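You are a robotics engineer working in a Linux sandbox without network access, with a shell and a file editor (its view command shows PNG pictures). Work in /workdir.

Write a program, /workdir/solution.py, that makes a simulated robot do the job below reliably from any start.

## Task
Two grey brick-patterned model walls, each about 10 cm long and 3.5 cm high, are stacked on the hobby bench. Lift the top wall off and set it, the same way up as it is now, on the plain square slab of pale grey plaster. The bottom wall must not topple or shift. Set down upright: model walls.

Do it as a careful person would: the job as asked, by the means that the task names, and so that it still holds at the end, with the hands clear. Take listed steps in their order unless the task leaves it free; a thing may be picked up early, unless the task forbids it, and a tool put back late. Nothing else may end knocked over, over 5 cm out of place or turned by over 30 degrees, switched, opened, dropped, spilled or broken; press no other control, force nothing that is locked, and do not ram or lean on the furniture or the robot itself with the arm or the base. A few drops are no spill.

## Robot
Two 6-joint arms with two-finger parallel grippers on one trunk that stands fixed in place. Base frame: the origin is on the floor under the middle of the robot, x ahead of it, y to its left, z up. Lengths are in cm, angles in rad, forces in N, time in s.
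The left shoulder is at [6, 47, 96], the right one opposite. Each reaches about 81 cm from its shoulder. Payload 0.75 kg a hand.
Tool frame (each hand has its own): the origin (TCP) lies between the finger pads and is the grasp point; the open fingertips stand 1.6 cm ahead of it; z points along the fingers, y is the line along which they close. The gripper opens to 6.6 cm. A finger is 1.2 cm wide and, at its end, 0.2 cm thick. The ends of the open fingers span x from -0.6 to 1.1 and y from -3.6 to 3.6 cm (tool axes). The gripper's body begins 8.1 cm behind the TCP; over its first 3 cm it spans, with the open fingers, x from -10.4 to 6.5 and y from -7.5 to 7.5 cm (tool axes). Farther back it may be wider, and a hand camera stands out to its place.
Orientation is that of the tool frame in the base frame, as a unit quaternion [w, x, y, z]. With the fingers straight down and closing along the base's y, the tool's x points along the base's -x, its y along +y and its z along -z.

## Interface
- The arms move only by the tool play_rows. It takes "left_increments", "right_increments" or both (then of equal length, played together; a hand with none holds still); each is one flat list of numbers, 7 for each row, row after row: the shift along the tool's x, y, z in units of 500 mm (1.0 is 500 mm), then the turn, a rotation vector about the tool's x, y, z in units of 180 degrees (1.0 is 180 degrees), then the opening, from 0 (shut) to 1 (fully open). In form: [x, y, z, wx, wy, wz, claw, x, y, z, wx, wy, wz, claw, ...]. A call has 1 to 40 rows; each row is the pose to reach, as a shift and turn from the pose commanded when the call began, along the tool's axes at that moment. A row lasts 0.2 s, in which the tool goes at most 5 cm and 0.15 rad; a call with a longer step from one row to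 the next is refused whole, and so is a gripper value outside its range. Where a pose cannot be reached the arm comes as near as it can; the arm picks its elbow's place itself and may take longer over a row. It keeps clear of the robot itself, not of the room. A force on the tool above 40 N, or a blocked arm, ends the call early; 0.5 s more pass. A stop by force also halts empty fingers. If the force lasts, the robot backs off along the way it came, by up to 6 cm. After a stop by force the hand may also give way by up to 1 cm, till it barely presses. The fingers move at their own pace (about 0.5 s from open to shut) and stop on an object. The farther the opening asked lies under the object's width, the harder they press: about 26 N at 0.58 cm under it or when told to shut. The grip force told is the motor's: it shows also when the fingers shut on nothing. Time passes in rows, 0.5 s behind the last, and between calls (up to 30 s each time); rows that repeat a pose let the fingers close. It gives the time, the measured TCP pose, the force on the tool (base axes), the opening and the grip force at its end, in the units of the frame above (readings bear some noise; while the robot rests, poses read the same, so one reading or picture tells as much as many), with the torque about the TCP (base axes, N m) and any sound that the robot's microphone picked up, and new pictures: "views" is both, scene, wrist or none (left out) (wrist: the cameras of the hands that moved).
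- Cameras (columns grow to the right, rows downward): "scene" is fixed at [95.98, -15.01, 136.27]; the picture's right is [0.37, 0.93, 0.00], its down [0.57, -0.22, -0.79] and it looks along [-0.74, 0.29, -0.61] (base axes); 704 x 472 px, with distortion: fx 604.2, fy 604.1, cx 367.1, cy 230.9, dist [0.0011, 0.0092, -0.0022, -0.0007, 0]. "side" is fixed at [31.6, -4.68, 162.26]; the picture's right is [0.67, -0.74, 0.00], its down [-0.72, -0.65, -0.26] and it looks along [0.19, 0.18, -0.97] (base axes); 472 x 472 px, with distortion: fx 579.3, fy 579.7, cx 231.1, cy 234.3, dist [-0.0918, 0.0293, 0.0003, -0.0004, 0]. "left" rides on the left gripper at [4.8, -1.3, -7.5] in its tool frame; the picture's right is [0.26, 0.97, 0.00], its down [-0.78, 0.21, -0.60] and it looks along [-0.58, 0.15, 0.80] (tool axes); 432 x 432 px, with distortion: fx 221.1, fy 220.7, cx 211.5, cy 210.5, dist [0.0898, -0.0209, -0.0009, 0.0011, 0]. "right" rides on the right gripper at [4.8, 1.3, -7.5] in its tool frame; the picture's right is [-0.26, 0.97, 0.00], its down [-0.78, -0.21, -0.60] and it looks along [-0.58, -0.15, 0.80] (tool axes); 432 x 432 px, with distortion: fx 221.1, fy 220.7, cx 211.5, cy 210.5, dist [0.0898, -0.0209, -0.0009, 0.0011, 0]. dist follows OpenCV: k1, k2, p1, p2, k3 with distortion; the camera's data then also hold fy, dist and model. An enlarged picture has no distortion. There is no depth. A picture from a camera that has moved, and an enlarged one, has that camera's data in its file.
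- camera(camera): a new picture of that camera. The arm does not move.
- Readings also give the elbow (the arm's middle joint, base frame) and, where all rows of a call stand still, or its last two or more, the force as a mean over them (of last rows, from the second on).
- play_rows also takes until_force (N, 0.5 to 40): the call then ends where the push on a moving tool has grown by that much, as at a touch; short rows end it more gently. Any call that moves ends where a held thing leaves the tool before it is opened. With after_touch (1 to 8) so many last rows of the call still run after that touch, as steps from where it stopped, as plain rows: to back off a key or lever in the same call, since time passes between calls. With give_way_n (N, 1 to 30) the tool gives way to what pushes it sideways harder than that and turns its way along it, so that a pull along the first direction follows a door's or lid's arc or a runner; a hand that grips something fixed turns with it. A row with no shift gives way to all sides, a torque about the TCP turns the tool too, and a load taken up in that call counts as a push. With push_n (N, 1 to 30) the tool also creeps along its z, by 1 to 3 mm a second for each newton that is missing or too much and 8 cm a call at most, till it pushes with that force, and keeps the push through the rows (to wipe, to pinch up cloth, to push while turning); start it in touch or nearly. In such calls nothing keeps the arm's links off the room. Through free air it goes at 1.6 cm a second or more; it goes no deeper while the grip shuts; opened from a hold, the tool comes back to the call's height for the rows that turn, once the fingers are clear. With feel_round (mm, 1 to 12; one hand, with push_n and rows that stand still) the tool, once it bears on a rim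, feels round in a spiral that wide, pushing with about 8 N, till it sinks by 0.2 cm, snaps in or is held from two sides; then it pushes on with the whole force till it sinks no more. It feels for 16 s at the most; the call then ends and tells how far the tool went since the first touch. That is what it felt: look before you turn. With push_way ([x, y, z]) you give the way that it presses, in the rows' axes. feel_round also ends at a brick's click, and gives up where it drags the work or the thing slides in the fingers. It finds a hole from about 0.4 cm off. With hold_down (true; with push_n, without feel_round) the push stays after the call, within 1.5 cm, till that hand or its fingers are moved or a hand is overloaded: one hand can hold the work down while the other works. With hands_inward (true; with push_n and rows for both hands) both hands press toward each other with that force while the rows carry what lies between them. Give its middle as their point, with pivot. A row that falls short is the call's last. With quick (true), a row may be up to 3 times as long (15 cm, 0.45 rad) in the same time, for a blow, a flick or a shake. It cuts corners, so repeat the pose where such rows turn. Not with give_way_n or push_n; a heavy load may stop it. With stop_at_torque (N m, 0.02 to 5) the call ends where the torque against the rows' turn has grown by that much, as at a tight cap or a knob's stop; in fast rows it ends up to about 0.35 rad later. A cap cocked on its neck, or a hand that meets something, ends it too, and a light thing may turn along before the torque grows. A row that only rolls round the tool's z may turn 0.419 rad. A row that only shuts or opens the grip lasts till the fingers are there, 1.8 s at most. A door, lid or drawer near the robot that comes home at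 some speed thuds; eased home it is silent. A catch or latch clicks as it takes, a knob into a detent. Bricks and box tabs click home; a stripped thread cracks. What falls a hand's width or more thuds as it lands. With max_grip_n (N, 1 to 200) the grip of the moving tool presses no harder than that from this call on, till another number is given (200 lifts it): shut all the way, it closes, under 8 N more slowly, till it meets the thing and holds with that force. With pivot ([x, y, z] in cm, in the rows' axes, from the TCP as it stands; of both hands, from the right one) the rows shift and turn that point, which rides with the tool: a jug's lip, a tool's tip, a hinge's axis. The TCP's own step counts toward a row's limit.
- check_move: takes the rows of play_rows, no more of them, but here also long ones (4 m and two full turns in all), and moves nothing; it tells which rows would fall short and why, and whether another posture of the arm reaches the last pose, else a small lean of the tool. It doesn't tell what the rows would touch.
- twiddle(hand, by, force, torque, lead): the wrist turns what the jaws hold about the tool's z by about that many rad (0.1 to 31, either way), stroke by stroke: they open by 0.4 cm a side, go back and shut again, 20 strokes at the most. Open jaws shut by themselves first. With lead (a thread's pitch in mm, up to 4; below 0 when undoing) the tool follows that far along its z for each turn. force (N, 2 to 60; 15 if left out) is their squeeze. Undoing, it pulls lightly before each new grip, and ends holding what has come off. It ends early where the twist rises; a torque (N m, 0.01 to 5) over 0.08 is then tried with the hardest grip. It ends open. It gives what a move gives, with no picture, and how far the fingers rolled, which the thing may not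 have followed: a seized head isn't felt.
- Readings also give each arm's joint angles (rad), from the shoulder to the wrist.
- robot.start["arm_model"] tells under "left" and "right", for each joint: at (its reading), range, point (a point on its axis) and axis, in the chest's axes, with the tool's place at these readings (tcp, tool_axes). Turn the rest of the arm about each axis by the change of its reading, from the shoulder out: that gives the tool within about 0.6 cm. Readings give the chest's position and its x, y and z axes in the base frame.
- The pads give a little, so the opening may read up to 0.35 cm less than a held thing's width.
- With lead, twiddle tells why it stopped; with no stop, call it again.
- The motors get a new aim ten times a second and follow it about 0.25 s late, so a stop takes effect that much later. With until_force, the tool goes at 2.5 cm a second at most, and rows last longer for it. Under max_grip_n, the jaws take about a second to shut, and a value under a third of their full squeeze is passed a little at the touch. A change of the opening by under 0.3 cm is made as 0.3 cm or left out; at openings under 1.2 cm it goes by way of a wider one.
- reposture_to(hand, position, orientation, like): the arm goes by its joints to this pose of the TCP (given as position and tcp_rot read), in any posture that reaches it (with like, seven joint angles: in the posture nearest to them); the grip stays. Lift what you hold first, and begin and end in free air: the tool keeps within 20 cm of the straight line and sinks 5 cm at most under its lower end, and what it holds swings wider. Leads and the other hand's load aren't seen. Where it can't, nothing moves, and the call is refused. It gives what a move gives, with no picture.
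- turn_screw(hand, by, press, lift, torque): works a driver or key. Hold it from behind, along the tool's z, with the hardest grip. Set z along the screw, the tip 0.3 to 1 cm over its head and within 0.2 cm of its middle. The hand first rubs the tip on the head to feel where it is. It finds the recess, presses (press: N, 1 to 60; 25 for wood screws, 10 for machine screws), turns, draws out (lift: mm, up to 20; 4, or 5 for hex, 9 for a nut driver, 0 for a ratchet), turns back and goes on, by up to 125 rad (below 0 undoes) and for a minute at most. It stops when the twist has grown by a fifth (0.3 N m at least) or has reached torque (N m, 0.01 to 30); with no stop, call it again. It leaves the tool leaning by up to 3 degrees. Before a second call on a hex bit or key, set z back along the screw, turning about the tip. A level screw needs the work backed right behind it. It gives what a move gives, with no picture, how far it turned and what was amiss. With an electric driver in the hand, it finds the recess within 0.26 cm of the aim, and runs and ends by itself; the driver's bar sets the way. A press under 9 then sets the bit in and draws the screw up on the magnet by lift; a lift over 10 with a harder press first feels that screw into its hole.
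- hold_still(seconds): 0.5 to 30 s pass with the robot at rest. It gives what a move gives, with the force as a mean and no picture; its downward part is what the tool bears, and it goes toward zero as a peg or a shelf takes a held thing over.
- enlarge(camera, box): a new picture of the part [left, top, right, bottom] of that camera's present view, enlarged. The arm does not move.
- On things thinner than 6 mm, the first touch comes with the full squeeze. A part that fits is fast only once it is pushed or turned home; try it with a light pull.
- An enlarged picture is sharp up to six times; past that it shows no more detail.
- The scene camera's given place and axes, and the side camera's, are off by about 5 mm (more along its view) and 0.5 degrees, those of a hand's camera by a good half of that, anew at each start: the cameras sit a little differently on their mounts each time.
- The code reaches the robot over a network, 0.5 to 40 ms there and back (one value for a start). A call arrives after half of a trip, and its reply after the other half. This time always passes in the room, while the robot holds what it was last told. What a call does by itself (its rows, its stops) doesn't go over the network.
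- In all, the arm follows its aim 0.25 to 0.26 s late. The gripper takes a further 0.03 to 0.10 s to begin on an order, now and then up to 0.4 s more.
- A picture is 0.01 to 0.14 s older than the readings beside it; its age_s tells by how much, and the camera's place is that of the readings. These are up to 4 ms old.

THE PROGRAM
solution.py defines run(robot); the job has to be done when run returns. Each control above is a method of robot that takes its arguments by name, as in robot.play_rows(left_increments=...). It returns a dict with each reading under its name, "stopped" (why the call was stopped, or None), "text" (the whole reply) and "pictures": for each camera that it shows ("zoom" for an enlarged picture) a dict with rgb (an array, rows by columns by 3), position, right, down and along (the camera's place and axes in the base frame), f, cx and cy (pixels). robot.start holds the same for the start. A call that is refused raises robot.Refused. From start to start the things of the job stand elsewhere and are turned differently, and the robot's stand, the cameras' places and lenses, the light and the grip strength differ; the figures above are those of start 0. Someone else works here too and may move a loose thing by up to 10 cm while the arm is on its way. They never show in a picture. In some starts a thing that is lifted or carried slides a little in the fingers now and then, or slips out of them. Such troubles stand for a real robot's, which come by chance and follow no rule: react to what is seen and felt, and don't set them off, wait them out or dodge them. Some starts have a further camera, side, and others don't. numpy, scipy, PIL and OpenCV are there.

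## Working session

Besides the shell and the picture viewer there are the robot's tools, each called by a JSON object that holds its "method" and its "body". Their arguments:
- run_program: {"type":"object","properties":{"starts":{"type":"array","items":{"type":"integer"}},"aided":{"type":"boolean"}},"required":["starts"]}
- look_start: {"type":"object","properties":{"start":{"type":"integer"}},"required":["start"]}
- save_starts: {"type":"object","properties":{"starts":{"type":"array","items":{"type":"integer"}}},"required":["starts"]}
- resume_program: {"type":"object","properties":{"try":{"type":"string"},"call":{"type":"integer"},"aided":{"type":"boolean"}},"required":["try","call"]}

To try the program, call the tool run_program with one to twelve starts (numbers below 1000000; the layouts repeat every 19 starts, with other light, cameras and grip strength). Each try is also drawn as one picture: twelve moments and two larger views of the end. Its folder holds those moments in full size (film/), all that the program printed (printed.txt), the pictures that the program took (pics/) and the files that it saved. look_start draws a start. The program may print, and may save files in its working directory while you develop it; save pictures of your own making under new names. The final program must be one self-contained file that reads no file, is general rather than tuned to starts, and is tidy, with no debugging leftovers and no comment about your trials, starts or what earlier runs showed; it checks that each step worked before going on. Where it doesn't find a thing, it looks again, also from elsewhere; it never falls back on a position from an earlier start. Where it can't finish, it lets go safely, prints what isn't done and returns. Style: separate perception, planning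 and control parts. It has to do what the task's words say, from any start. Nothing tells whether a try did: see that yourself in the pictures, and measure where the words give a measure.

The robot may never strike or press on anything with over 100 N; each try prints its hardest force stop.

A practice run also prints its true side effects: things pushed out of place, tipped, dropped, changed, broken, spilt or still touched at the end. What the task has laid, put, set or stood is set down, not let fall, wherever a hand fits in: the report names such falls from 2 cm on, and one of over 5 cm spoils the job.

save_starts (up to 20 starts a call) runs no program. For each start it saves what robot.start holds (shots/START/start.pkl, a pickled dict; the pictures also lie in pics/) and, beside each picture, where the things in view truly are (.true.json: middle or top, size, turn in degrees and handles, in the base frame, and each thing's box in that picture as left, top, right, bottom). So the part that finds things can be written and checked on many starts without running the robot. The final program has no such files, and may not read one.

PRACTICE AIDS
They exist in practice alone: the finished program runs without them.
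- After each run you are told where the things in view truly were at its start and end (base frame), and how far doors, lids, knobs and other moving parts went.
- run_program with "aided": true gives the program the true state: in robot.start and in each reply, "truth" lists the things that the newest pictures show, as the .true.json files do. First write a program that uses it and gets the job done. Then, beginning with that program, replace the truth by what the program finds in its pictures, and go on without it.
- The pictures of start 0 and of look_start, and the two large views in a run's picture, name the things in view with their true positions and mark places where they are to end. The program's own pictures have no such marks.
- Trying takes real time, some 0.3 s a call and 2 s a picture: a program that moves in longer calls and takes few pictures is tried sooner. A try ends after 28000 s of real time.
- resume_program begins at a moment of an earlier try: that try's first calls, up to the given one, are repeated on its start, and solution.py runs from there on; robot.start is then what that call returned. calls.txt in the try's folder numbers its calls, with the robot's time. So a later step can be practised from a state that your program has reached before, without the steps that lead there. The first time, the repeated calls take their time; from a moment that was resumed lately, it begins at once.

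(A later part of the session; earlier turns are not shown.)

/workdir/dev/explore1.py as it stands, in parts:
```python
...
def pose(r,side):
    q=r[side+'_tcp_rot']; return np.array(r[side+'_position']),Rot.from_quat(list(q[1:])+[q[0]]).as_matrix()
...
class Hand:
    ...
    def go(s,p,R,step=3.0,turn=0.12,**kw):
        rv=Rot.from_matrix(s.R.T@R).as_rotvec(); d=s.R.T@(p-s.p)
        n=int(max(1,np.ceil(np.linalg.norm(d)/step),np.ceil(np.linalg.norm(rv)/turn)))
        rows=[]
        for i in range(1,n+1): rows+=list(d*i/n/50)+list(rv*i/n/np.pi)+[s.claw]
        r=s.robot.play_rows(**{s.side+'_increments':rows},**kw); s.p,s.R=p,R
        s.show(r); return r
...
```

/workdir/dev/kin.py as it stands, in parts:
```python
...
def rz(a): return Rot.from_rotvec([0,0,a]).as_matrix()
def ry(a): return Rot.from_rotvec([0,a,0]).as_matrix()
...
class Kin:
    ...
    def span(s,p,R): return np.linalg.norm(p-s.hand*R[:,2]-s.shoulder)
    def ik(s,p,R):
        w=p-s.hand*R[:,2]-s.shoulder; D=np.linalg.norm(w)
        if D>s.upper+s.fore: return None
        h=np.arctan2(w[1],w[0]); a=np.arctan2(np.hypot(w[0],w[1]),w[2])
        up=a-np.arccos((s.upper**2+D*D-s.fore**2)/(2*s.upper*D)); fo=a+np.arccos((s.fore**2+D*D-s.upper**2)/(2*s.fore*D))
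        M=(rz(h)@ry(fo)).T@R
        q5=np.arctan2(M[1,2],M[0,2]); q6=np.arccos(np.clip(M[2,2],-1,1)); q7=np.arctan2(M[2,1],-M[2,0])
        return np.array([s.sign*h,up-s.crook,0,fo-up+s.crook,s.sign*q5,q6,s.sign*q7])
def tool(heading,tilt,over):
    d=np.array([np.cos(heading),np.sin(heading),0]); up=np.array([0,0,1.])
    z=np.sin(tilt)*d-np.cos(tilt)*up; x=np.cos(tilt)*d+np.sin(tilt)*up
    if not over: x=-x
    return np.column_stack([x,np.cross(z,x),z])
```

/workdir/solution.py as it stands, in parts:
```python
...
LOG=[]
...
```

```bash
cd /workdir; ls runs/002_start3 runs/002_start3/*/ | head -70; grep '^t ' runs/002_start3/printed.txt; cat runs/002_start3/calls.txt | head -8
```

```text
runs/002_start3:
calls.txt
film
film.png
log.pkl
pics
printed.txt
solution.py

runs/002_start3/film/:
00_0s.png
01_6s.png
02_6s.png
03_6s.png
04_8s.png
05_10s.png
06_18s.png
07_21s.png
08_23s.png
09_23s.png
10_25s.png
11_30s.png

runs/002_start3/pics/:
000_left.json
000_left.png
000_right.json
000_right.png
000_scene.json
000_scene.png
000_side.json
000_side.png
005_left.json
005_left.png
006_zoom.json
006_zoom.png
007_scene.json
007_scene.png
010_left.json
010_left.png
011_zoom.json
011_zoom.png
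012_scene.json
012_scene.png
015_left.json
015_left.png
016_zoom.json
016_zoom.png
017_scene.json
017_scene.png
024_left.json
024_left.png
025_zoom.json
025_zoom.png
026_scene.json
026_scene.png
029_left.json
029_left.png
030_zoom.json
030_zoom.png
031_scene.json
031_scene.png
034_left.json
034_left.png
035_zoom.json
035_zoom.png
036_scene.json
036_scene.png
t 3.4 cmd [ 45.  25. 103.] err [-0.18  0.04  0.13] rot [-0.1 -0.   0.3] F [-15.8, 5.3, -7.5] q [0.372, 0.197, 0.0, 1.452, 0.332, 1.37, -1.243] None
t 4.8 cmd [58.   23.46 96.38] err [-0.3   0.05 -0.06] rot [ 0.6  0.4 -0.1] F [-22.9, 2.7, -2.9] q [0.159, 0.665, 0.0, 1.127, 0.888, 1.311, -1.635] None
t 5.8 cmd [58.   23.46 96.38] err [-0.15 -0.03 -0.05] rot [ 0.3  0.3 -0.1] F [-22.9, 2.4, -2.1] q [0.159, 0.67, 0.0, 1.121, 0.894, 1.312, -1.635] None
t 7.0 cmd [58.   18.86 92.53] err [-0.28  0.3   0.06] rot [ 0.3  0.6 -0.2] F [-21.4, 6.0, 0.4] q [0.239, 0.742, 0.0, 1.119, 0.915, 1.215, -1.641] None
t 8.0 cmd [58.   18.86 92.53] err [-0.22  0.25  0.12] rot [ 0.1  0.5 -0.1] F [-17.0, 5.8, 2.1] q [0.239, 0.742, 0.0, 1.117, 0.918, 1.213, -1.644] None
t 8.9 cmd [58.   15.8  89.96] err [-0.1   0.17  0.03] rot [ 0.2  0.4 -0.5] F [-21.3, 7.2, 1.7] q [0.293, 0.817, 0.0, 1.07, 0.929, 1.159, -1.634] None
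t 9.9 cmd [58.   15.8  89.96] err [-0.05  0.12  0.01] rot [ 0.1  0.4 -0.4] F [-20.8, 7.5, 1.2] q [0.295, 0.817, 0.0, 1.068, 0.929, 1.157, -1.634] None
t 11.3 cmd [58.   23.46 96.38] err [ 0.05 -0.34 -1.68] rot [ 0.1  1.7 -0.1] F [18.8, -4.2, -3.1] q [0.162, 0.709, 0.0, 1.108, 0.902, 1.309, -1.637] None
t 14.8 cmd [ 45.  25. 103.] err [0.02 0.13 0.1 ] rot [-0.6  0.  -0.3] F [-16.2, 9.6, -8.3] q [0.506, 0.302, 0.0, 1.262, 0.009, 1.574, 0.501] None
t 18.3 cmd [ 45.  25. 103.] err [ 0.23 -0.09 -0.9 ] rot [ 0.4  1.3 -0.6] F [18.3, -6.8, 5.9] q [0.37, 0.232, 0.0, 1.436, 0.335, 1.379, 1.885] None
t 19.8 cmd [58.   21.91 97.99] err [-0.26  0.    0.04] rot [0.3 0.3 0.1] F [-24.1, 4.5, -5.1] q [0.225, 0.667, 0.0, 1.0, 0.726, 1.351, 1.681] None
t 20.8 cmd [58.   21.91 97.99] err [-0.13 -0.08  0.07] rot [0.2 0.2 0.2] F [-24.4, 4.5, -4.4] q [0.225, 0.672, 0.0, 0.993, 0.73, 1.353, 1.681] None
t 21.9 cmd [58.   17.89 93.53] err [0.09 0.28 0.61] rot [ 0.1 -0.3  0.2] F [5.6, -0.3, 5.9] q [0.29, 0.744, 0.0, 0.997, 0.74, 1.246, 1.67] None
t 22.9 cmd [58.   17.89 93.53] err [0.1  0.25 0.56] rot [ 0.1 -0.3  0.2] F [4.5, 0.4, 6.4] q [0.29, 0.744, 0.0, 0.998, 0.74, 1.244, 1.67] None
t 23.8 cmd [58.   15.21 90.56] err [-0.14  0.28  0.12] rot [ 0.4  0.5 -0.2] F [-22.8, 8.9, -0.4] q [0.337, 0.812, 0.0, 0.984, 0.745, 1.187, 1.674] None
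t 24.8 cmd [58.   15.21 90.56] err [-0.09  0.23  0.12] rot [ 0.4  0.3 -0.1] F [-21.2, 7.9, 1.6] q [0.339, 0.813, 0.0, 0.981, 0.745, 1.185, 1.674] None
t 26.2 cmd [58.   21.91 97.99] err [-0.07 -0.07 -2.1 ] rot [ 0.5  2.3 -0. ] F [-3.4, 0.6, -9.1] q [0.223, 0.714, 0.0, 0.99, 0.733, 1.354, 1.676] None
t 29.7 cmd [ 45.  25. 103.] err [ 0.23  0.   -0.93] rot [0.3 1.6 0.3] F [19.1, -10.8, 5.5] q [0.508, 0.337, 0.0, 1.243, 0.009, 1.59, 0.511] None
1 3.4 s play_rows
2 4.8 s play_rows
3 5.8 s hold_still
4 5.8 s camera
5 5.9 s enlarge
6 5.9 s camera
7 7.0 s play_rows
8 8.0 s hold_still
```

View /workdir/runs/002_start3/film.png

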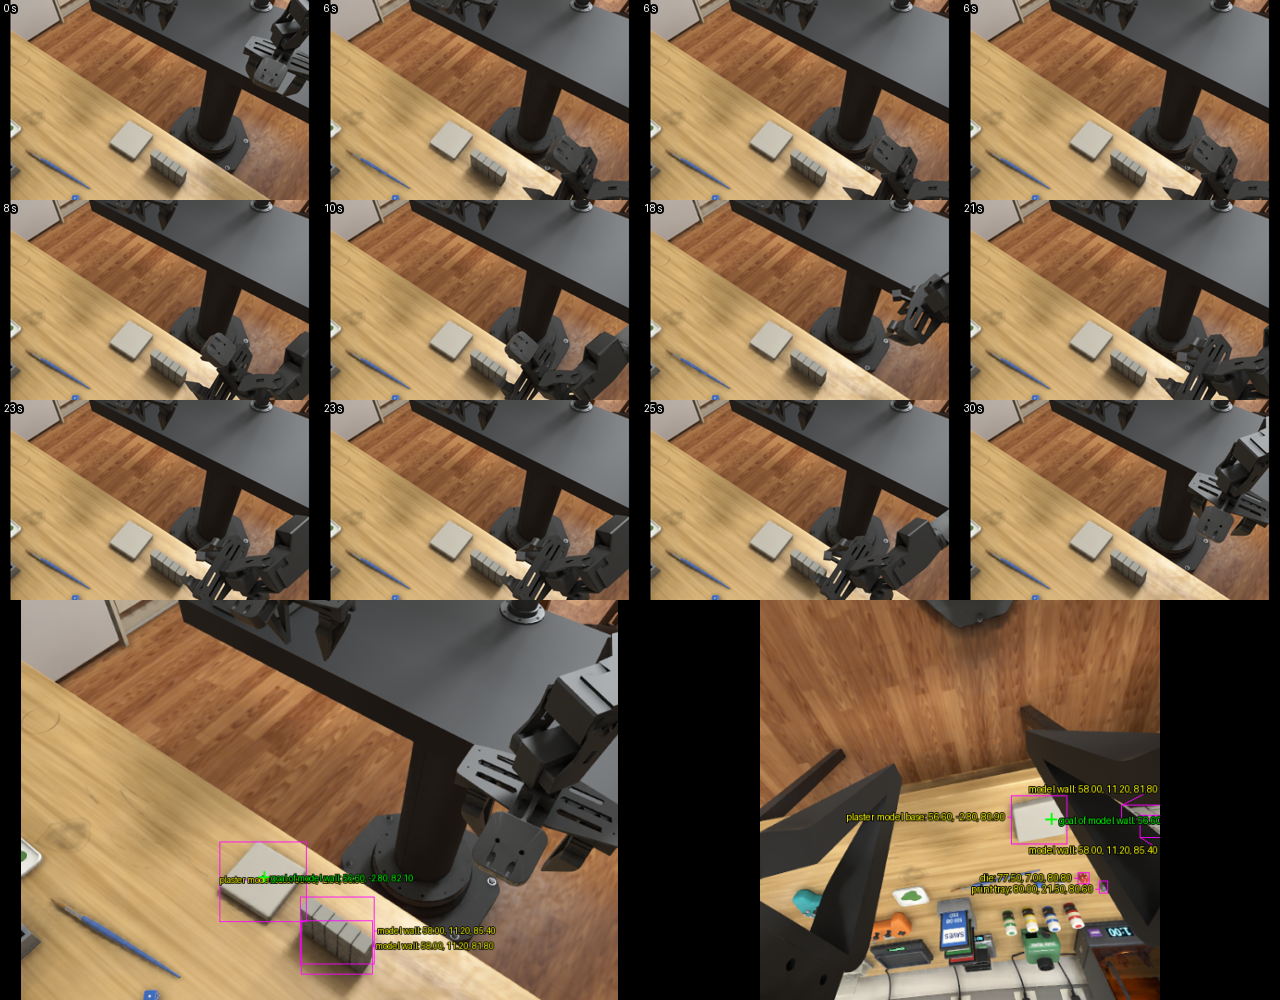

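```bash
cd /workdir; python3 -c "
from PIL import Image
d='runs/002_start3/pics/'
W=Image.new('RGB',(432*4,432*2))
for j,n in enumerate(['005_left','010_left','015_left','016_zoom','024_left','029_left','034_left','035_zoom']):
    W.paste(Image.open(d+n+'.png'),((j%4)*432,(j//4)*432))
W.save('v.png')"
```

```text
(no output)
```

View /workdir/v.png

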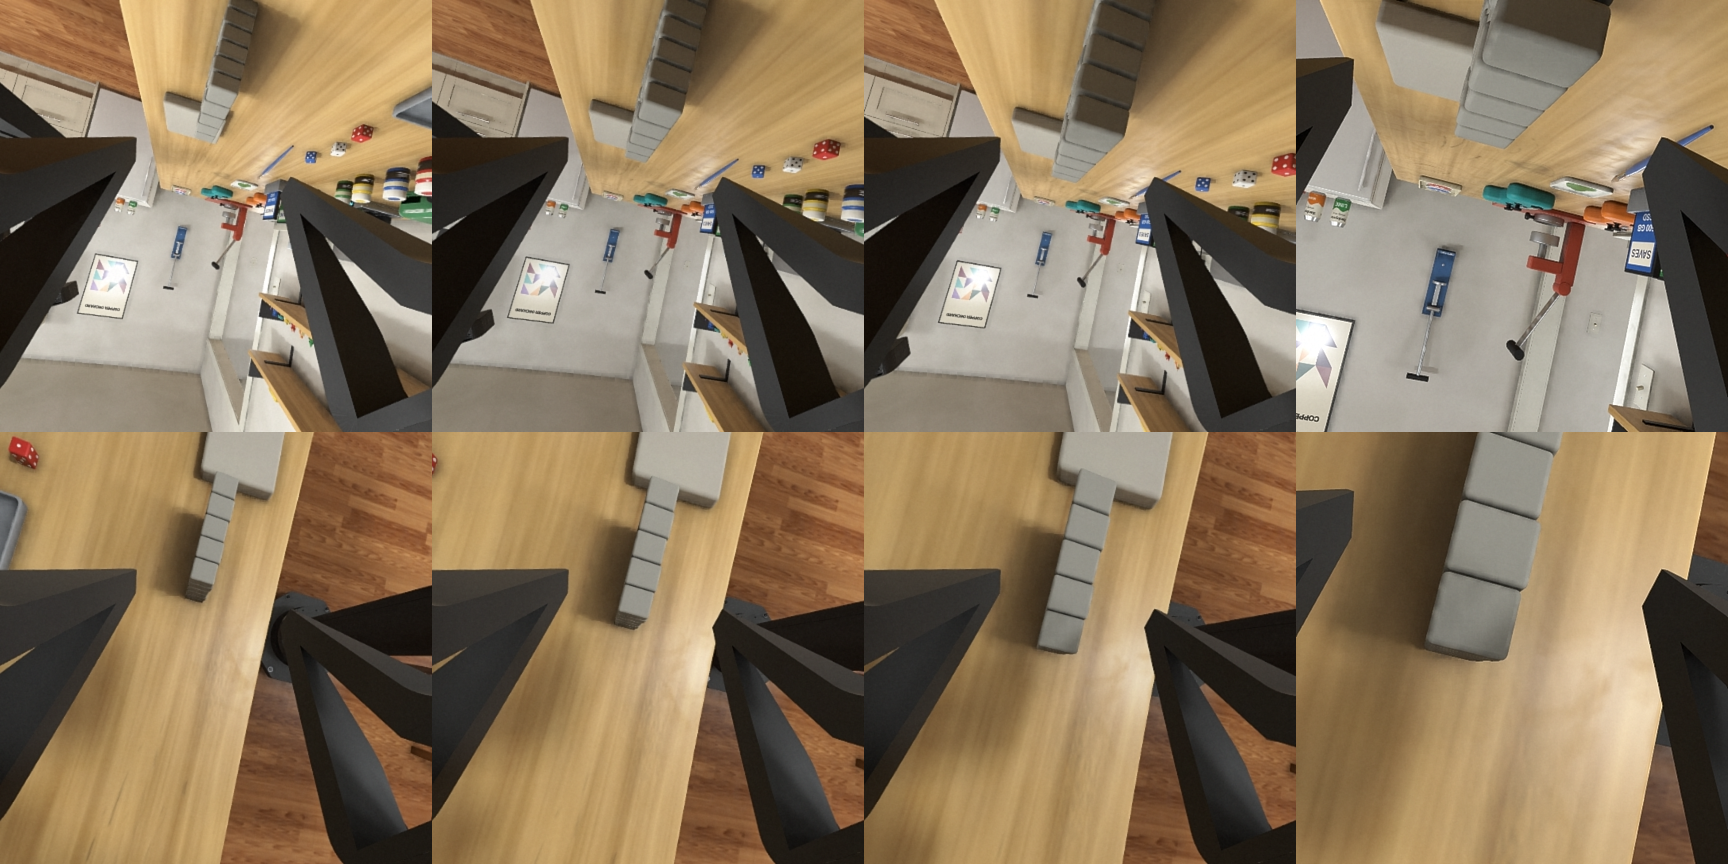

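```bash
cd /workdir; cat >> dev/kin.py <<'E'
def fk(s,q):
    H=rz(s.sign*q[0]); F=H@ry(q[1]+q[3])
    R=F@rz(s.sign*q[4])@ry(q[5])@rz(s.sign*q[6])
    return s.shoulder+s.upper*(H@ry(q[1]+s.crook))[:,2]+s.fore*F[:,2]+s.hand*R[:,2],R
Kin.fk=fk
E
python3 - <<'E'
src=open('/workdir/dev/explore1.py').read()
head=src[:src.index('def run')]
open('/workdir/dev/head.py','w').write(head)
E
cat > dev/explore2.py <<'E'
def run(robot):
    out=[]
    for side,sg in(('left',-1),('right',1)):
        K=Kin(robot.start,side); L=Hand(robot,side); L.show=lambda r:None
        R=tool(sg*np.radians(70),np.radians(48),False); p=np.array([57,-sg*14,97.])
        L.go(np.array([45,-sg*25,103.]),tool(sg*1.0,np.radians(20),False)); L.go(p,R)
        q0=K.ik(p,R)
        seq=list(np.arange(0,0.05,0.004))+list(np.arange(0.05,-0.05,-0.004))+list(np.arange(-0.05,0.03,0.004))+[0.03]*4+[-0.03]*3+[0.03]*3+[0]*2
        for d in seq:
            q=q0+d*np.array([1,1,0,1,1,1,1]); r=L.go(*K.fk(q))
            out.append((side,r['time'],q,np.array(r[side+'_joint angles']),K.ik(*pose(r,side)),r[side+'_wrist_force']))
        L.go(np.array([35,-sg*25,105.]),tool(0,0,False))
    pickle.dump(out,open('log.pkl','wb'))
E
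cat dev/kin.py dev/head.py dev/explore2.py > solution.py; python3 -c "import matplotlib; print(matplotlib.__version__)"
```

```text
Traceback (most recent call last):
  File "<string>", line 1, in <module>
    import matplotlib; print(matplotlib.__version__)
    ^^^^^^^^^^^^^^^^^
ModuleNotFoundError: No module named 'matplotlib'
```

{"method": "run_program", "body": {"starts": [3,5], "aided": true}}

```text
start 3: the program ran to its end; ended at 117 s after 146 calls; force stops 0; side effects: none; picture: runs/003_start3/film.png
truly, at the start (base frame, cm): model wall middle [58.0, 11.2, 85.4], turned -90.0 degrees; plaster model base middle [56.6, -2.8, 80.9], turned -87.0 degrees; model wall middle [58.0, 11.2, 81.8], turned -90.0 degrees
truly, at the end (base frame, cm): model wall middle [58.0, 11.2, 85.4], turned -90.0 degrees; plaster model base middle [56.6, -2.8, 80.9], turned -87.0 degrees; model wall middle [58.0, 11.2, 81.8], turned -90.0 degrees
truly, parts that move: teal gamepad right thumb stick turns from 0 (shut) to 20 (open) degrees: -0 at the start, -0 to -0 on the way, -0 at the end

start 5: the program ran to its end; ended at 119 s after 146 calls; force stops 0; side effects: none; picture: runs/003_start5/film.png
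truly, at the start (base frame, cm): model wall middle [67.2, 15.0, 85.4], turned -90.0 degrees; plaster model base middle [58.6, -2.8, 80.9], turned 174.0 degrees; model wall middle [67.2, 15.0, 81.8], turned -90.0 degrees; dice tower middle [57.5, 79.5, 88.5], turned 0.0 degrees; nickel middle [52.9, 98.5, 80.5], turned 111.0 degrees; quarter middle [56.5, 97.9, 80.5], turned 19.0 degrees; dime middle [54.3, 102.9, 80.5], turned 44.0 degrees
truly, at the end (base frame, cm): model wall middle [67.2, 15.0, 85.4], turned -90.0 degrees; plaster model base middle [58.6, -2.8, 80.9], turned 174.0 degrees; model wall middle [67.2, 15.0, 81.8], turned -90.0 degrees
```

```bash
cd /workdir; cat > dev/plot2.py <<'E'
import pickle,numpy as np,cv2
W=np.full((4*300,6*300,3),255,np.uint8)
for k,(st,side) in enumerate([(3,'left'),(3,'right'),(5,'left'),(5,'right')]):
    L=[o for o in pickle.load(open(f'runs/003_start{st}/log.pkl','rb')) if o[0]==side]
    qc=np.array([o[2] for o in L]);qm=np.array([o[3] for o in L]);qi=np.array([o[4] for o in L])
    print(st,side,qc[0].round(2),'ik-vs-read',(qi-qm).mean(0).round(4),(qi-qm).std(0).round(4))
    for c,j in enumerate([0,1,3,4,5,6]):
        x=qc[:,j]-qc[0,j];y=qm[:,j]-qc[0,j]
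        P=np.c_[c*300+150+x*2400,k*300+150-y*2400].astype(np.int32)
        cv2.line(W,(c*300+30,k*300+270),(c*300+270,k*300+30),(200,200,200));cv2.rectangle(W,(c*300,k*300),(c*300+299,k*300+299),(0,0,0))
        cv2.polylines(W,[P[:-12]],False,(255,0,0))
        for p in P[:-12]: cv2.circle(W,tuple(map(int,p)),2,(255,0,0),-1)
        for p in P[-12:]: cv2.circle(W,tuple(map(int,p)),3,(0,0,255),-1)
        e=(y-x)*1000
        cv2.putText(W,f'j{j} up {e[50:58].mean():.0f} dn {e[30:38].mean():.0f}',(c*300+5,k*300+20),0,0.6,(0,0,0))
    print(((qm-qc)[-12:]*1000).round().astype(int)[:,[0,1,3,4,5,6]].T)
cv2.imwrite('v.png',W)
E
python3 dev/plot2.py
```

```text
3 left [ 0.39  0.55  0.    1.29  0.82  0.85 -1.25] ik-vs-read [-0.0003 -0.0002  0.      0.0004  0.0012 -0.0003 -0.0004] [0.0007 0.0009 0.     0.0013 0.0014 0.0014 0.0017]
[[ -2  -2  -2  -2   0   0   0  -4  -4  -4   1   0]
 [ -4  -4  -4  -4  36  34  34  -7  -7  -7  25  23]
 [-13 -13 -13 -13   2   0   0 -11  -9  -9   9   7]
 [ -8  -8  -8  -8  -4  -2  -2 -13  -6  -6  -2  -2]
 [  2   2   2   2  11  10  10   4   4   4  13  13]
 [  8   8   8   8   7   3   3  -1  -1  -1   3   3]]
3 right [ 0.39  0.55  0.    1.29  0.82  0.85 -1.25] ik-vs-read [ 0.      0.0003  0.     -0.0005  0.0012 -0.0003  0.0001] [0.0007 0.0007 0.     0.0014 0.0013 0.0012 0.0016]
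[[ -2  -2  -2  -2  -3  -3  -3  -4  -2  -2   3   3]
 [-12 -12 -12 -12  36  36  36  -7  -5  -5  25  25]
 [ -1   0   0   0   6   3   3 -12 -12 -10   6   4]
 [  6   6   6   6  15  10  10   1   2   2   3   3]
 [ -2  -2  -2  -2  13  11  11   4   4   4   9   9]
 [ -4  -4  -4  -4  -6  -6  -6  -4  -4  -4   8   6]]
5 left [ 0.39  0.55  0.    1.29  0.82  0.84 -1.25] ik-vs-read [ 0.0002 -0.0007  0.      0.0016  0.0015 -0.001  -0.0008] [0.0008 0.0008 0.     0.0013 0.0015 0.0016 0.0016]
[[ -1  -1  -1  -1   5   5   5  -1  -1   1   5   3]
 [  3   3   3   4  47  47  45   1   3   3  34  33]
 [ -3  -3  -3  -3  10   6   6  -5  -5  -3   9   6]
 [-32 -32 -32 -32 -26 -28 -28 -33 -33 -33 -28 -31]
 [ -6  -4  -4  -4   2   0   0  -9  -8  -8   3   3]
 [  4   5   5   5  15  13  13   7   9   9  14  14]]
5 right [ 0.39  0.55  0.    1.29  0.82  0.84 -1.25] ik-vs-read [ 0.     -0.0004  0.      0.0016  0.0017 -0.0009 -0.0007] [0.0007 0.0007 0.     0.0014 0.0016 0.0014 0.0017]
[[ -2  -2  -2  -2   4   2   2  -4  -2  -2   0   0]
 [-11 -11 -11 -11  33  31  31 -11 -10 -10  20  20]
 [ -9  -7  -5  -5  10   8   8 -12 -10 -10   6   2]
 [  8   9   9   9   8   7   7  -1  -1  -1   8   6]
 [ -1  -1  -1  -1  11  11  11   1   6   6  12  12]
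 [ -3  -7  -7  -7   4   2   2   2   2   2   4   2]]
```

View /workdir/v.png

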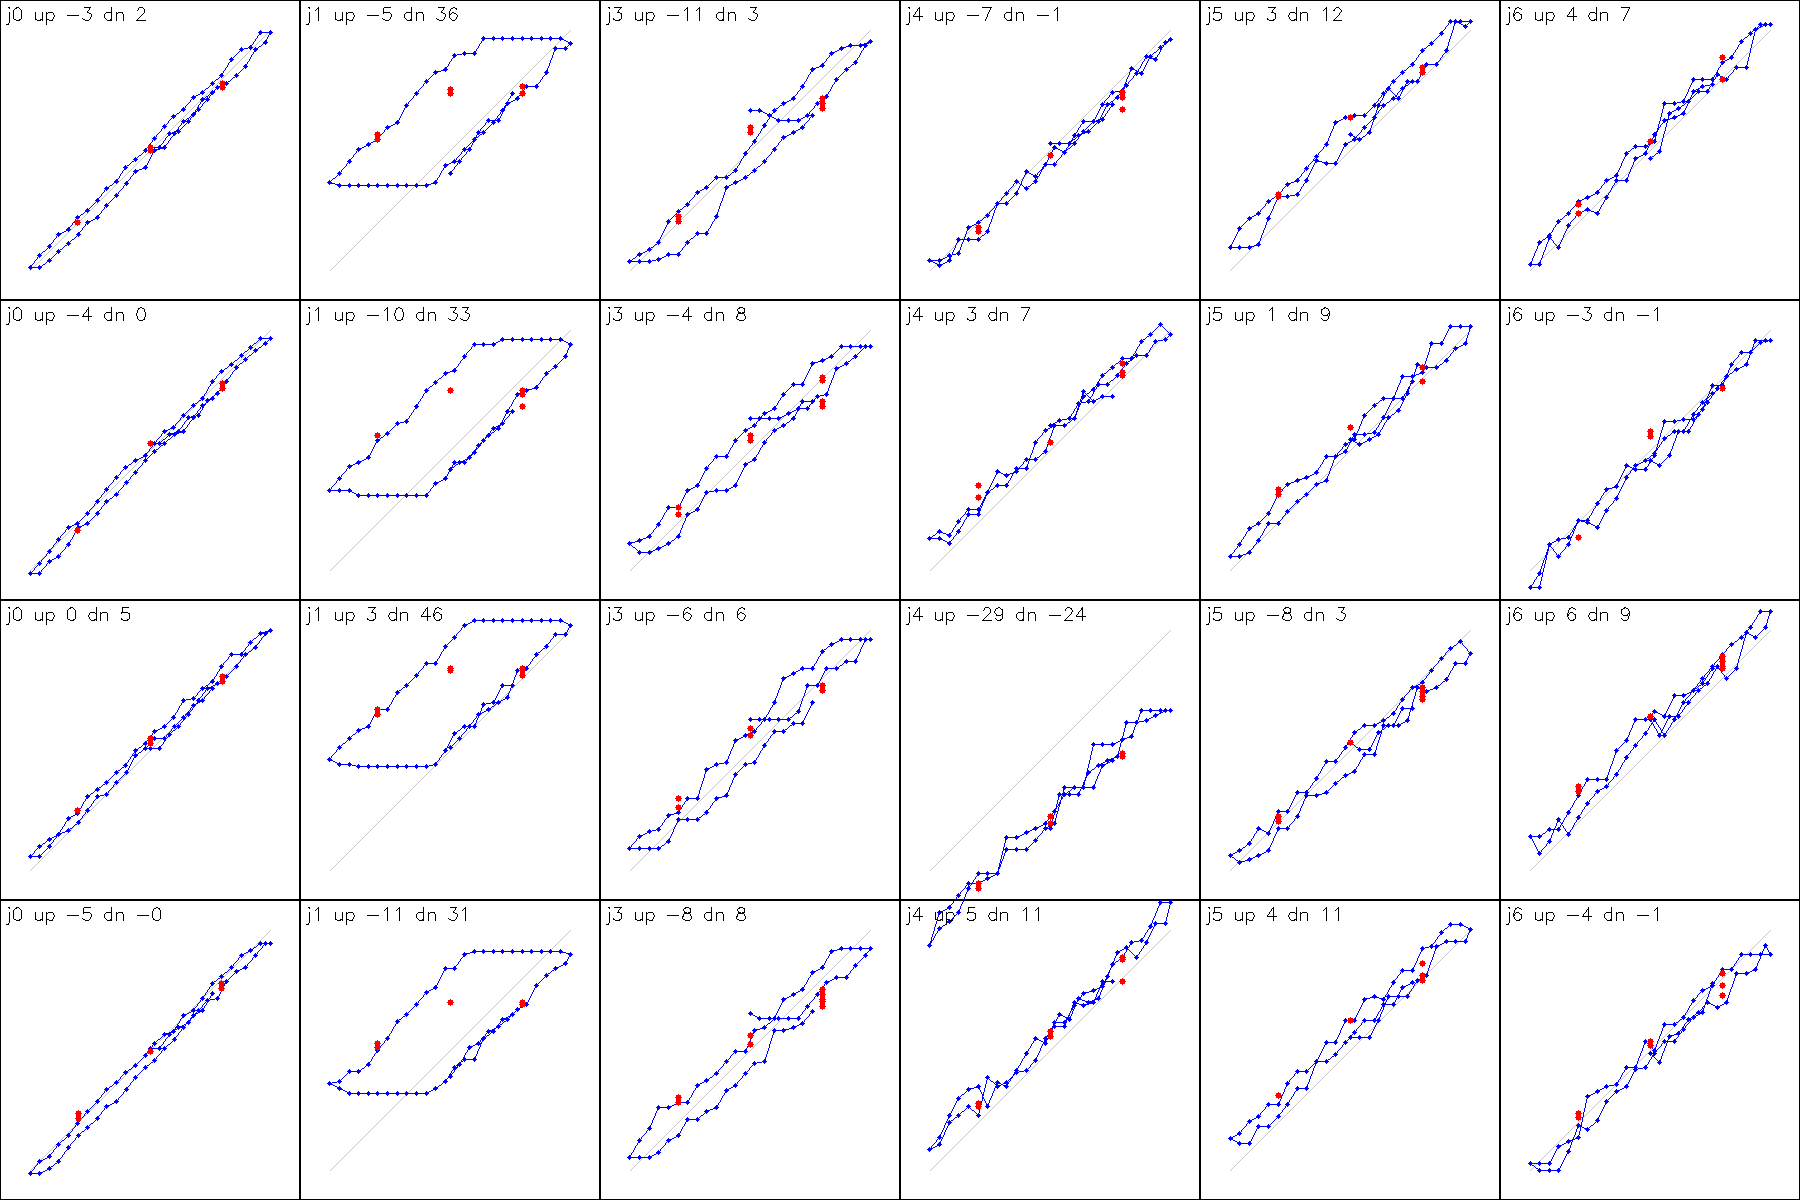

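```bash
cd /workdir; cat > dev/fing0.py <<'E'
import pickle,numpy as np,cv2
from scipy.spatial.transform import Rotation as Rot
rows=[]
for side in('left','right'):
    ims=[]
    for i in range(20):
        s=pickle.load(open(f'shots/{i}/start.pkl','rb'));p=s['pictures'][side];ims.append(p['rgb'])
        q=s[side+'_tcp_rot'];R=Rot.from_quat(q[1:]+q[:1]).as_matrix()
        if i<4: print(side,(R.T@(p['position']-s[side+'_position'])).round(2),(R.T@p['right']).round(3),(R.T@p['along']).round(3),s[side+'_grip_width'])
    m=np.mean([im.max(2)<75 for im in ims],0)
    row=[cv2.cvtColor((m*255).astype(np.uint8),cv2.COLOR_GRAY2BGR)]+[ims[k][...,::-1] for k in(1,2,5)]
    rows.append(np.hstack(row))
cv2.imwrite('v.png',np.vstack(rows))
E
python3 dev/fing0.py
```

```text
left [ 5.01 -1.29 -7.48] [0.255 0.967 0.001] [-0.578  0.152  0.802] 6.6
left [ 4.91 -1.32 -7.52] [ 0.256  0.967 -0.003] [-0.576  0.155  0.803] 6.6
left [ 4.76 -1.39 -7.46] [ 0.258  0.966 -0.001] [-0.577  0.155  0.802] 6.59
left [ 4.92 -1.38 -7.47] [ 0.255  0.967 -0.002] [-0.576  0.154  0.803] 6.61
right [ 4.77  1.17 -7.65] [-0.256  0.967  0.001] [-0.577 -0.153  0.802] 6.6
right [ 4.76  1.25 -7.6 ] [-0.256  0.967 -0.001] [-0.577 -0.152  0.803] 6.6
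right [ 4.8   1.32 -7.59] [-0.255  0.967 -0.002] [-0.576 -0.151  0.803] 6.59
right [ 4.78  1.3  -7.56] [-0.257  0.967 -0.001] [-0.578 -0.152  0.802] 6.61
```

View /workdir/v.png

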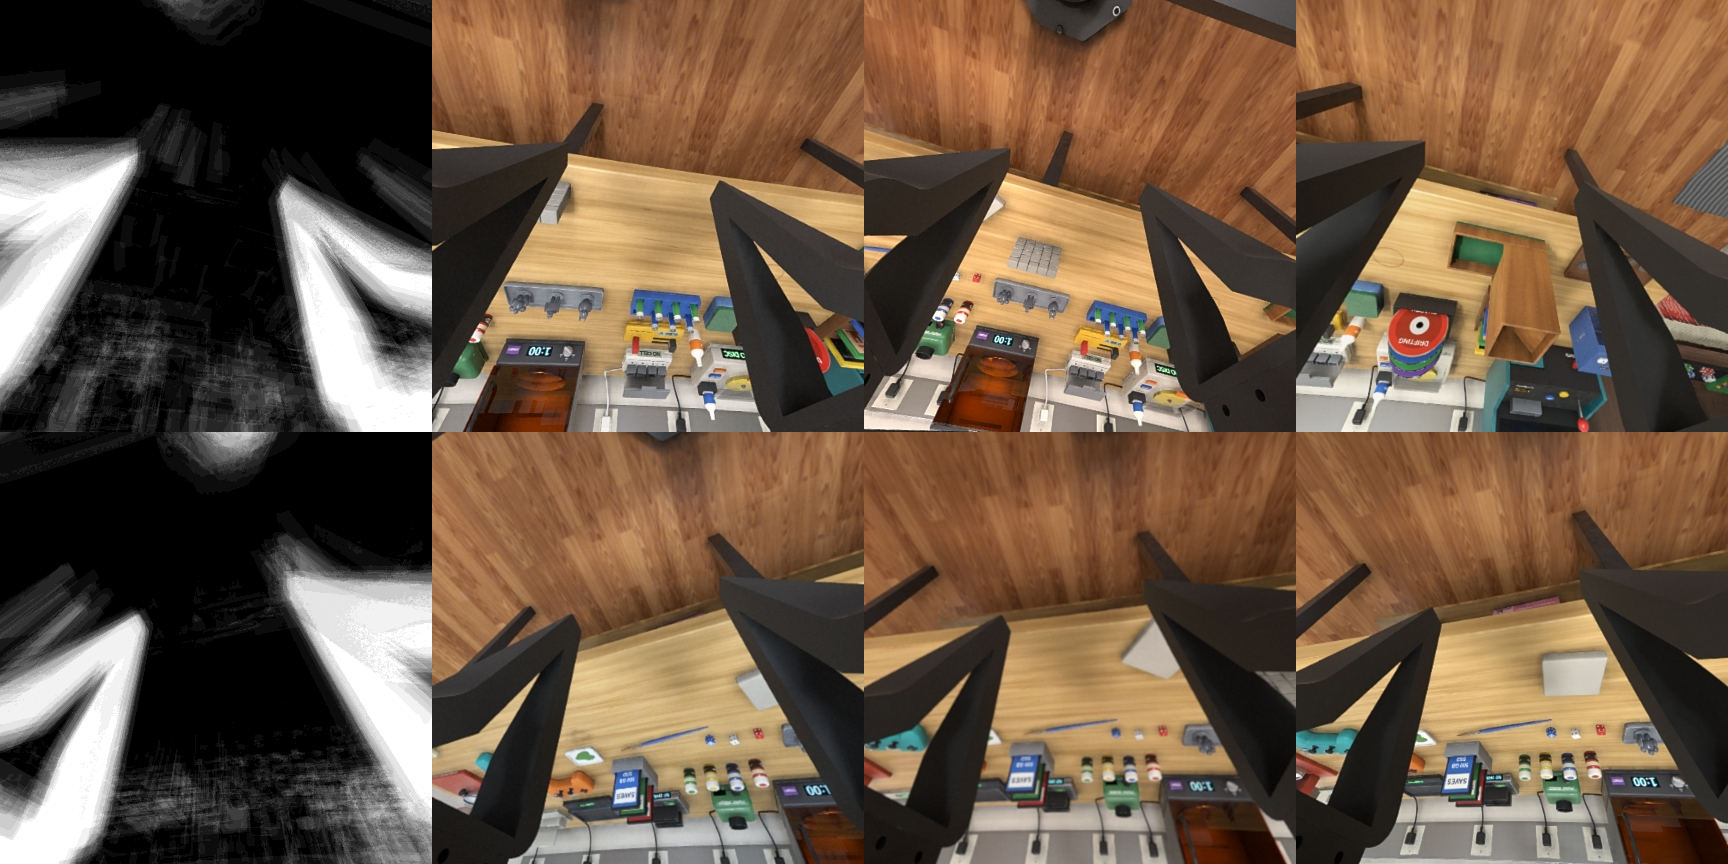

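```bash
cd /workdir; cat > dev/explore3.py <<'E'
def run(robot):
    truth=robot.start['truth']; things=truth['things'] if isinstance(truth,dict) else truth
    w=max((t for t in things if t['name']=='model wall'),key=lambda t:t['centre'][2])
    b=[t for t in things if t['name'].startswith('plaster')][0]
    W=np.array(w['centre']); B=np.array(b['centre'])
    def snap(side,tag,**kw):
        r=robot.camera(camera=side); LOG.append(dict(tag=tag,side=side,r=r,W=W,B=B,byaw=b['yaw']))
    def to(H,p,R):
        K=Kin(robot.start,H.side)
        while K.span(p,R)>59.8: p=p-[0.3,0,0]
        H.go(p,R); H.go(p,R)
    L=Hand(robot,'left'); L.show=lambda r:None
    Rr=Hand(robot,'right'); Rr.show=lambda r:None
    for H,y in((L,22),(Rr,-25)):
        H.go(np.array([54,y,97.]),tool(np.sign(-y)*0.5,np.radians(-25) if 0 else np.radians(0),False))
        for c in(1,0.66,0.33,0.05):
            H.claw=c; H.go(H.p,H.R); H.go(H.p,H.R); snap(H.side,f'claw')
        H.claw=1; H.go(np.array([40,y*1.3,102.]),tool(np.sign(-y)*0.5,0,False))
    g=W+[0,0,0.8]
    to(L,g+[0,10,12],tool(-np.pi/2,np.radians(25),False)); snap('left','look')
    R=tool(-np.pi/2,np.radians(48),False)
    for off in([0,12,8],[0,6,5],[0,3,4],[0,0,4]):
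        to(L,g+off,R); snap('left','pre')
    to(L,g+[0,6,10],R)
    L.go(np.array([38,25,102.]),tool(0,0,False))
    d=B-[6,-47,0]; h=np.arctan2(d[1],d[0]); u=np.array([np.cos(h),np.sin(h),0])
    R=tool(h,np.radians(48),False)
    for back,up in((12,12),(6,8),(0,6)):
        to(Rr,B-back*u+[0,0,up],R); snap('right','slab')
    pickle.dump(LOG,open('log.pkl','wb'))
E
cat dev/kin.py dev/head.py dev/explore3.py > solution.py
```

```text
(no output)
```

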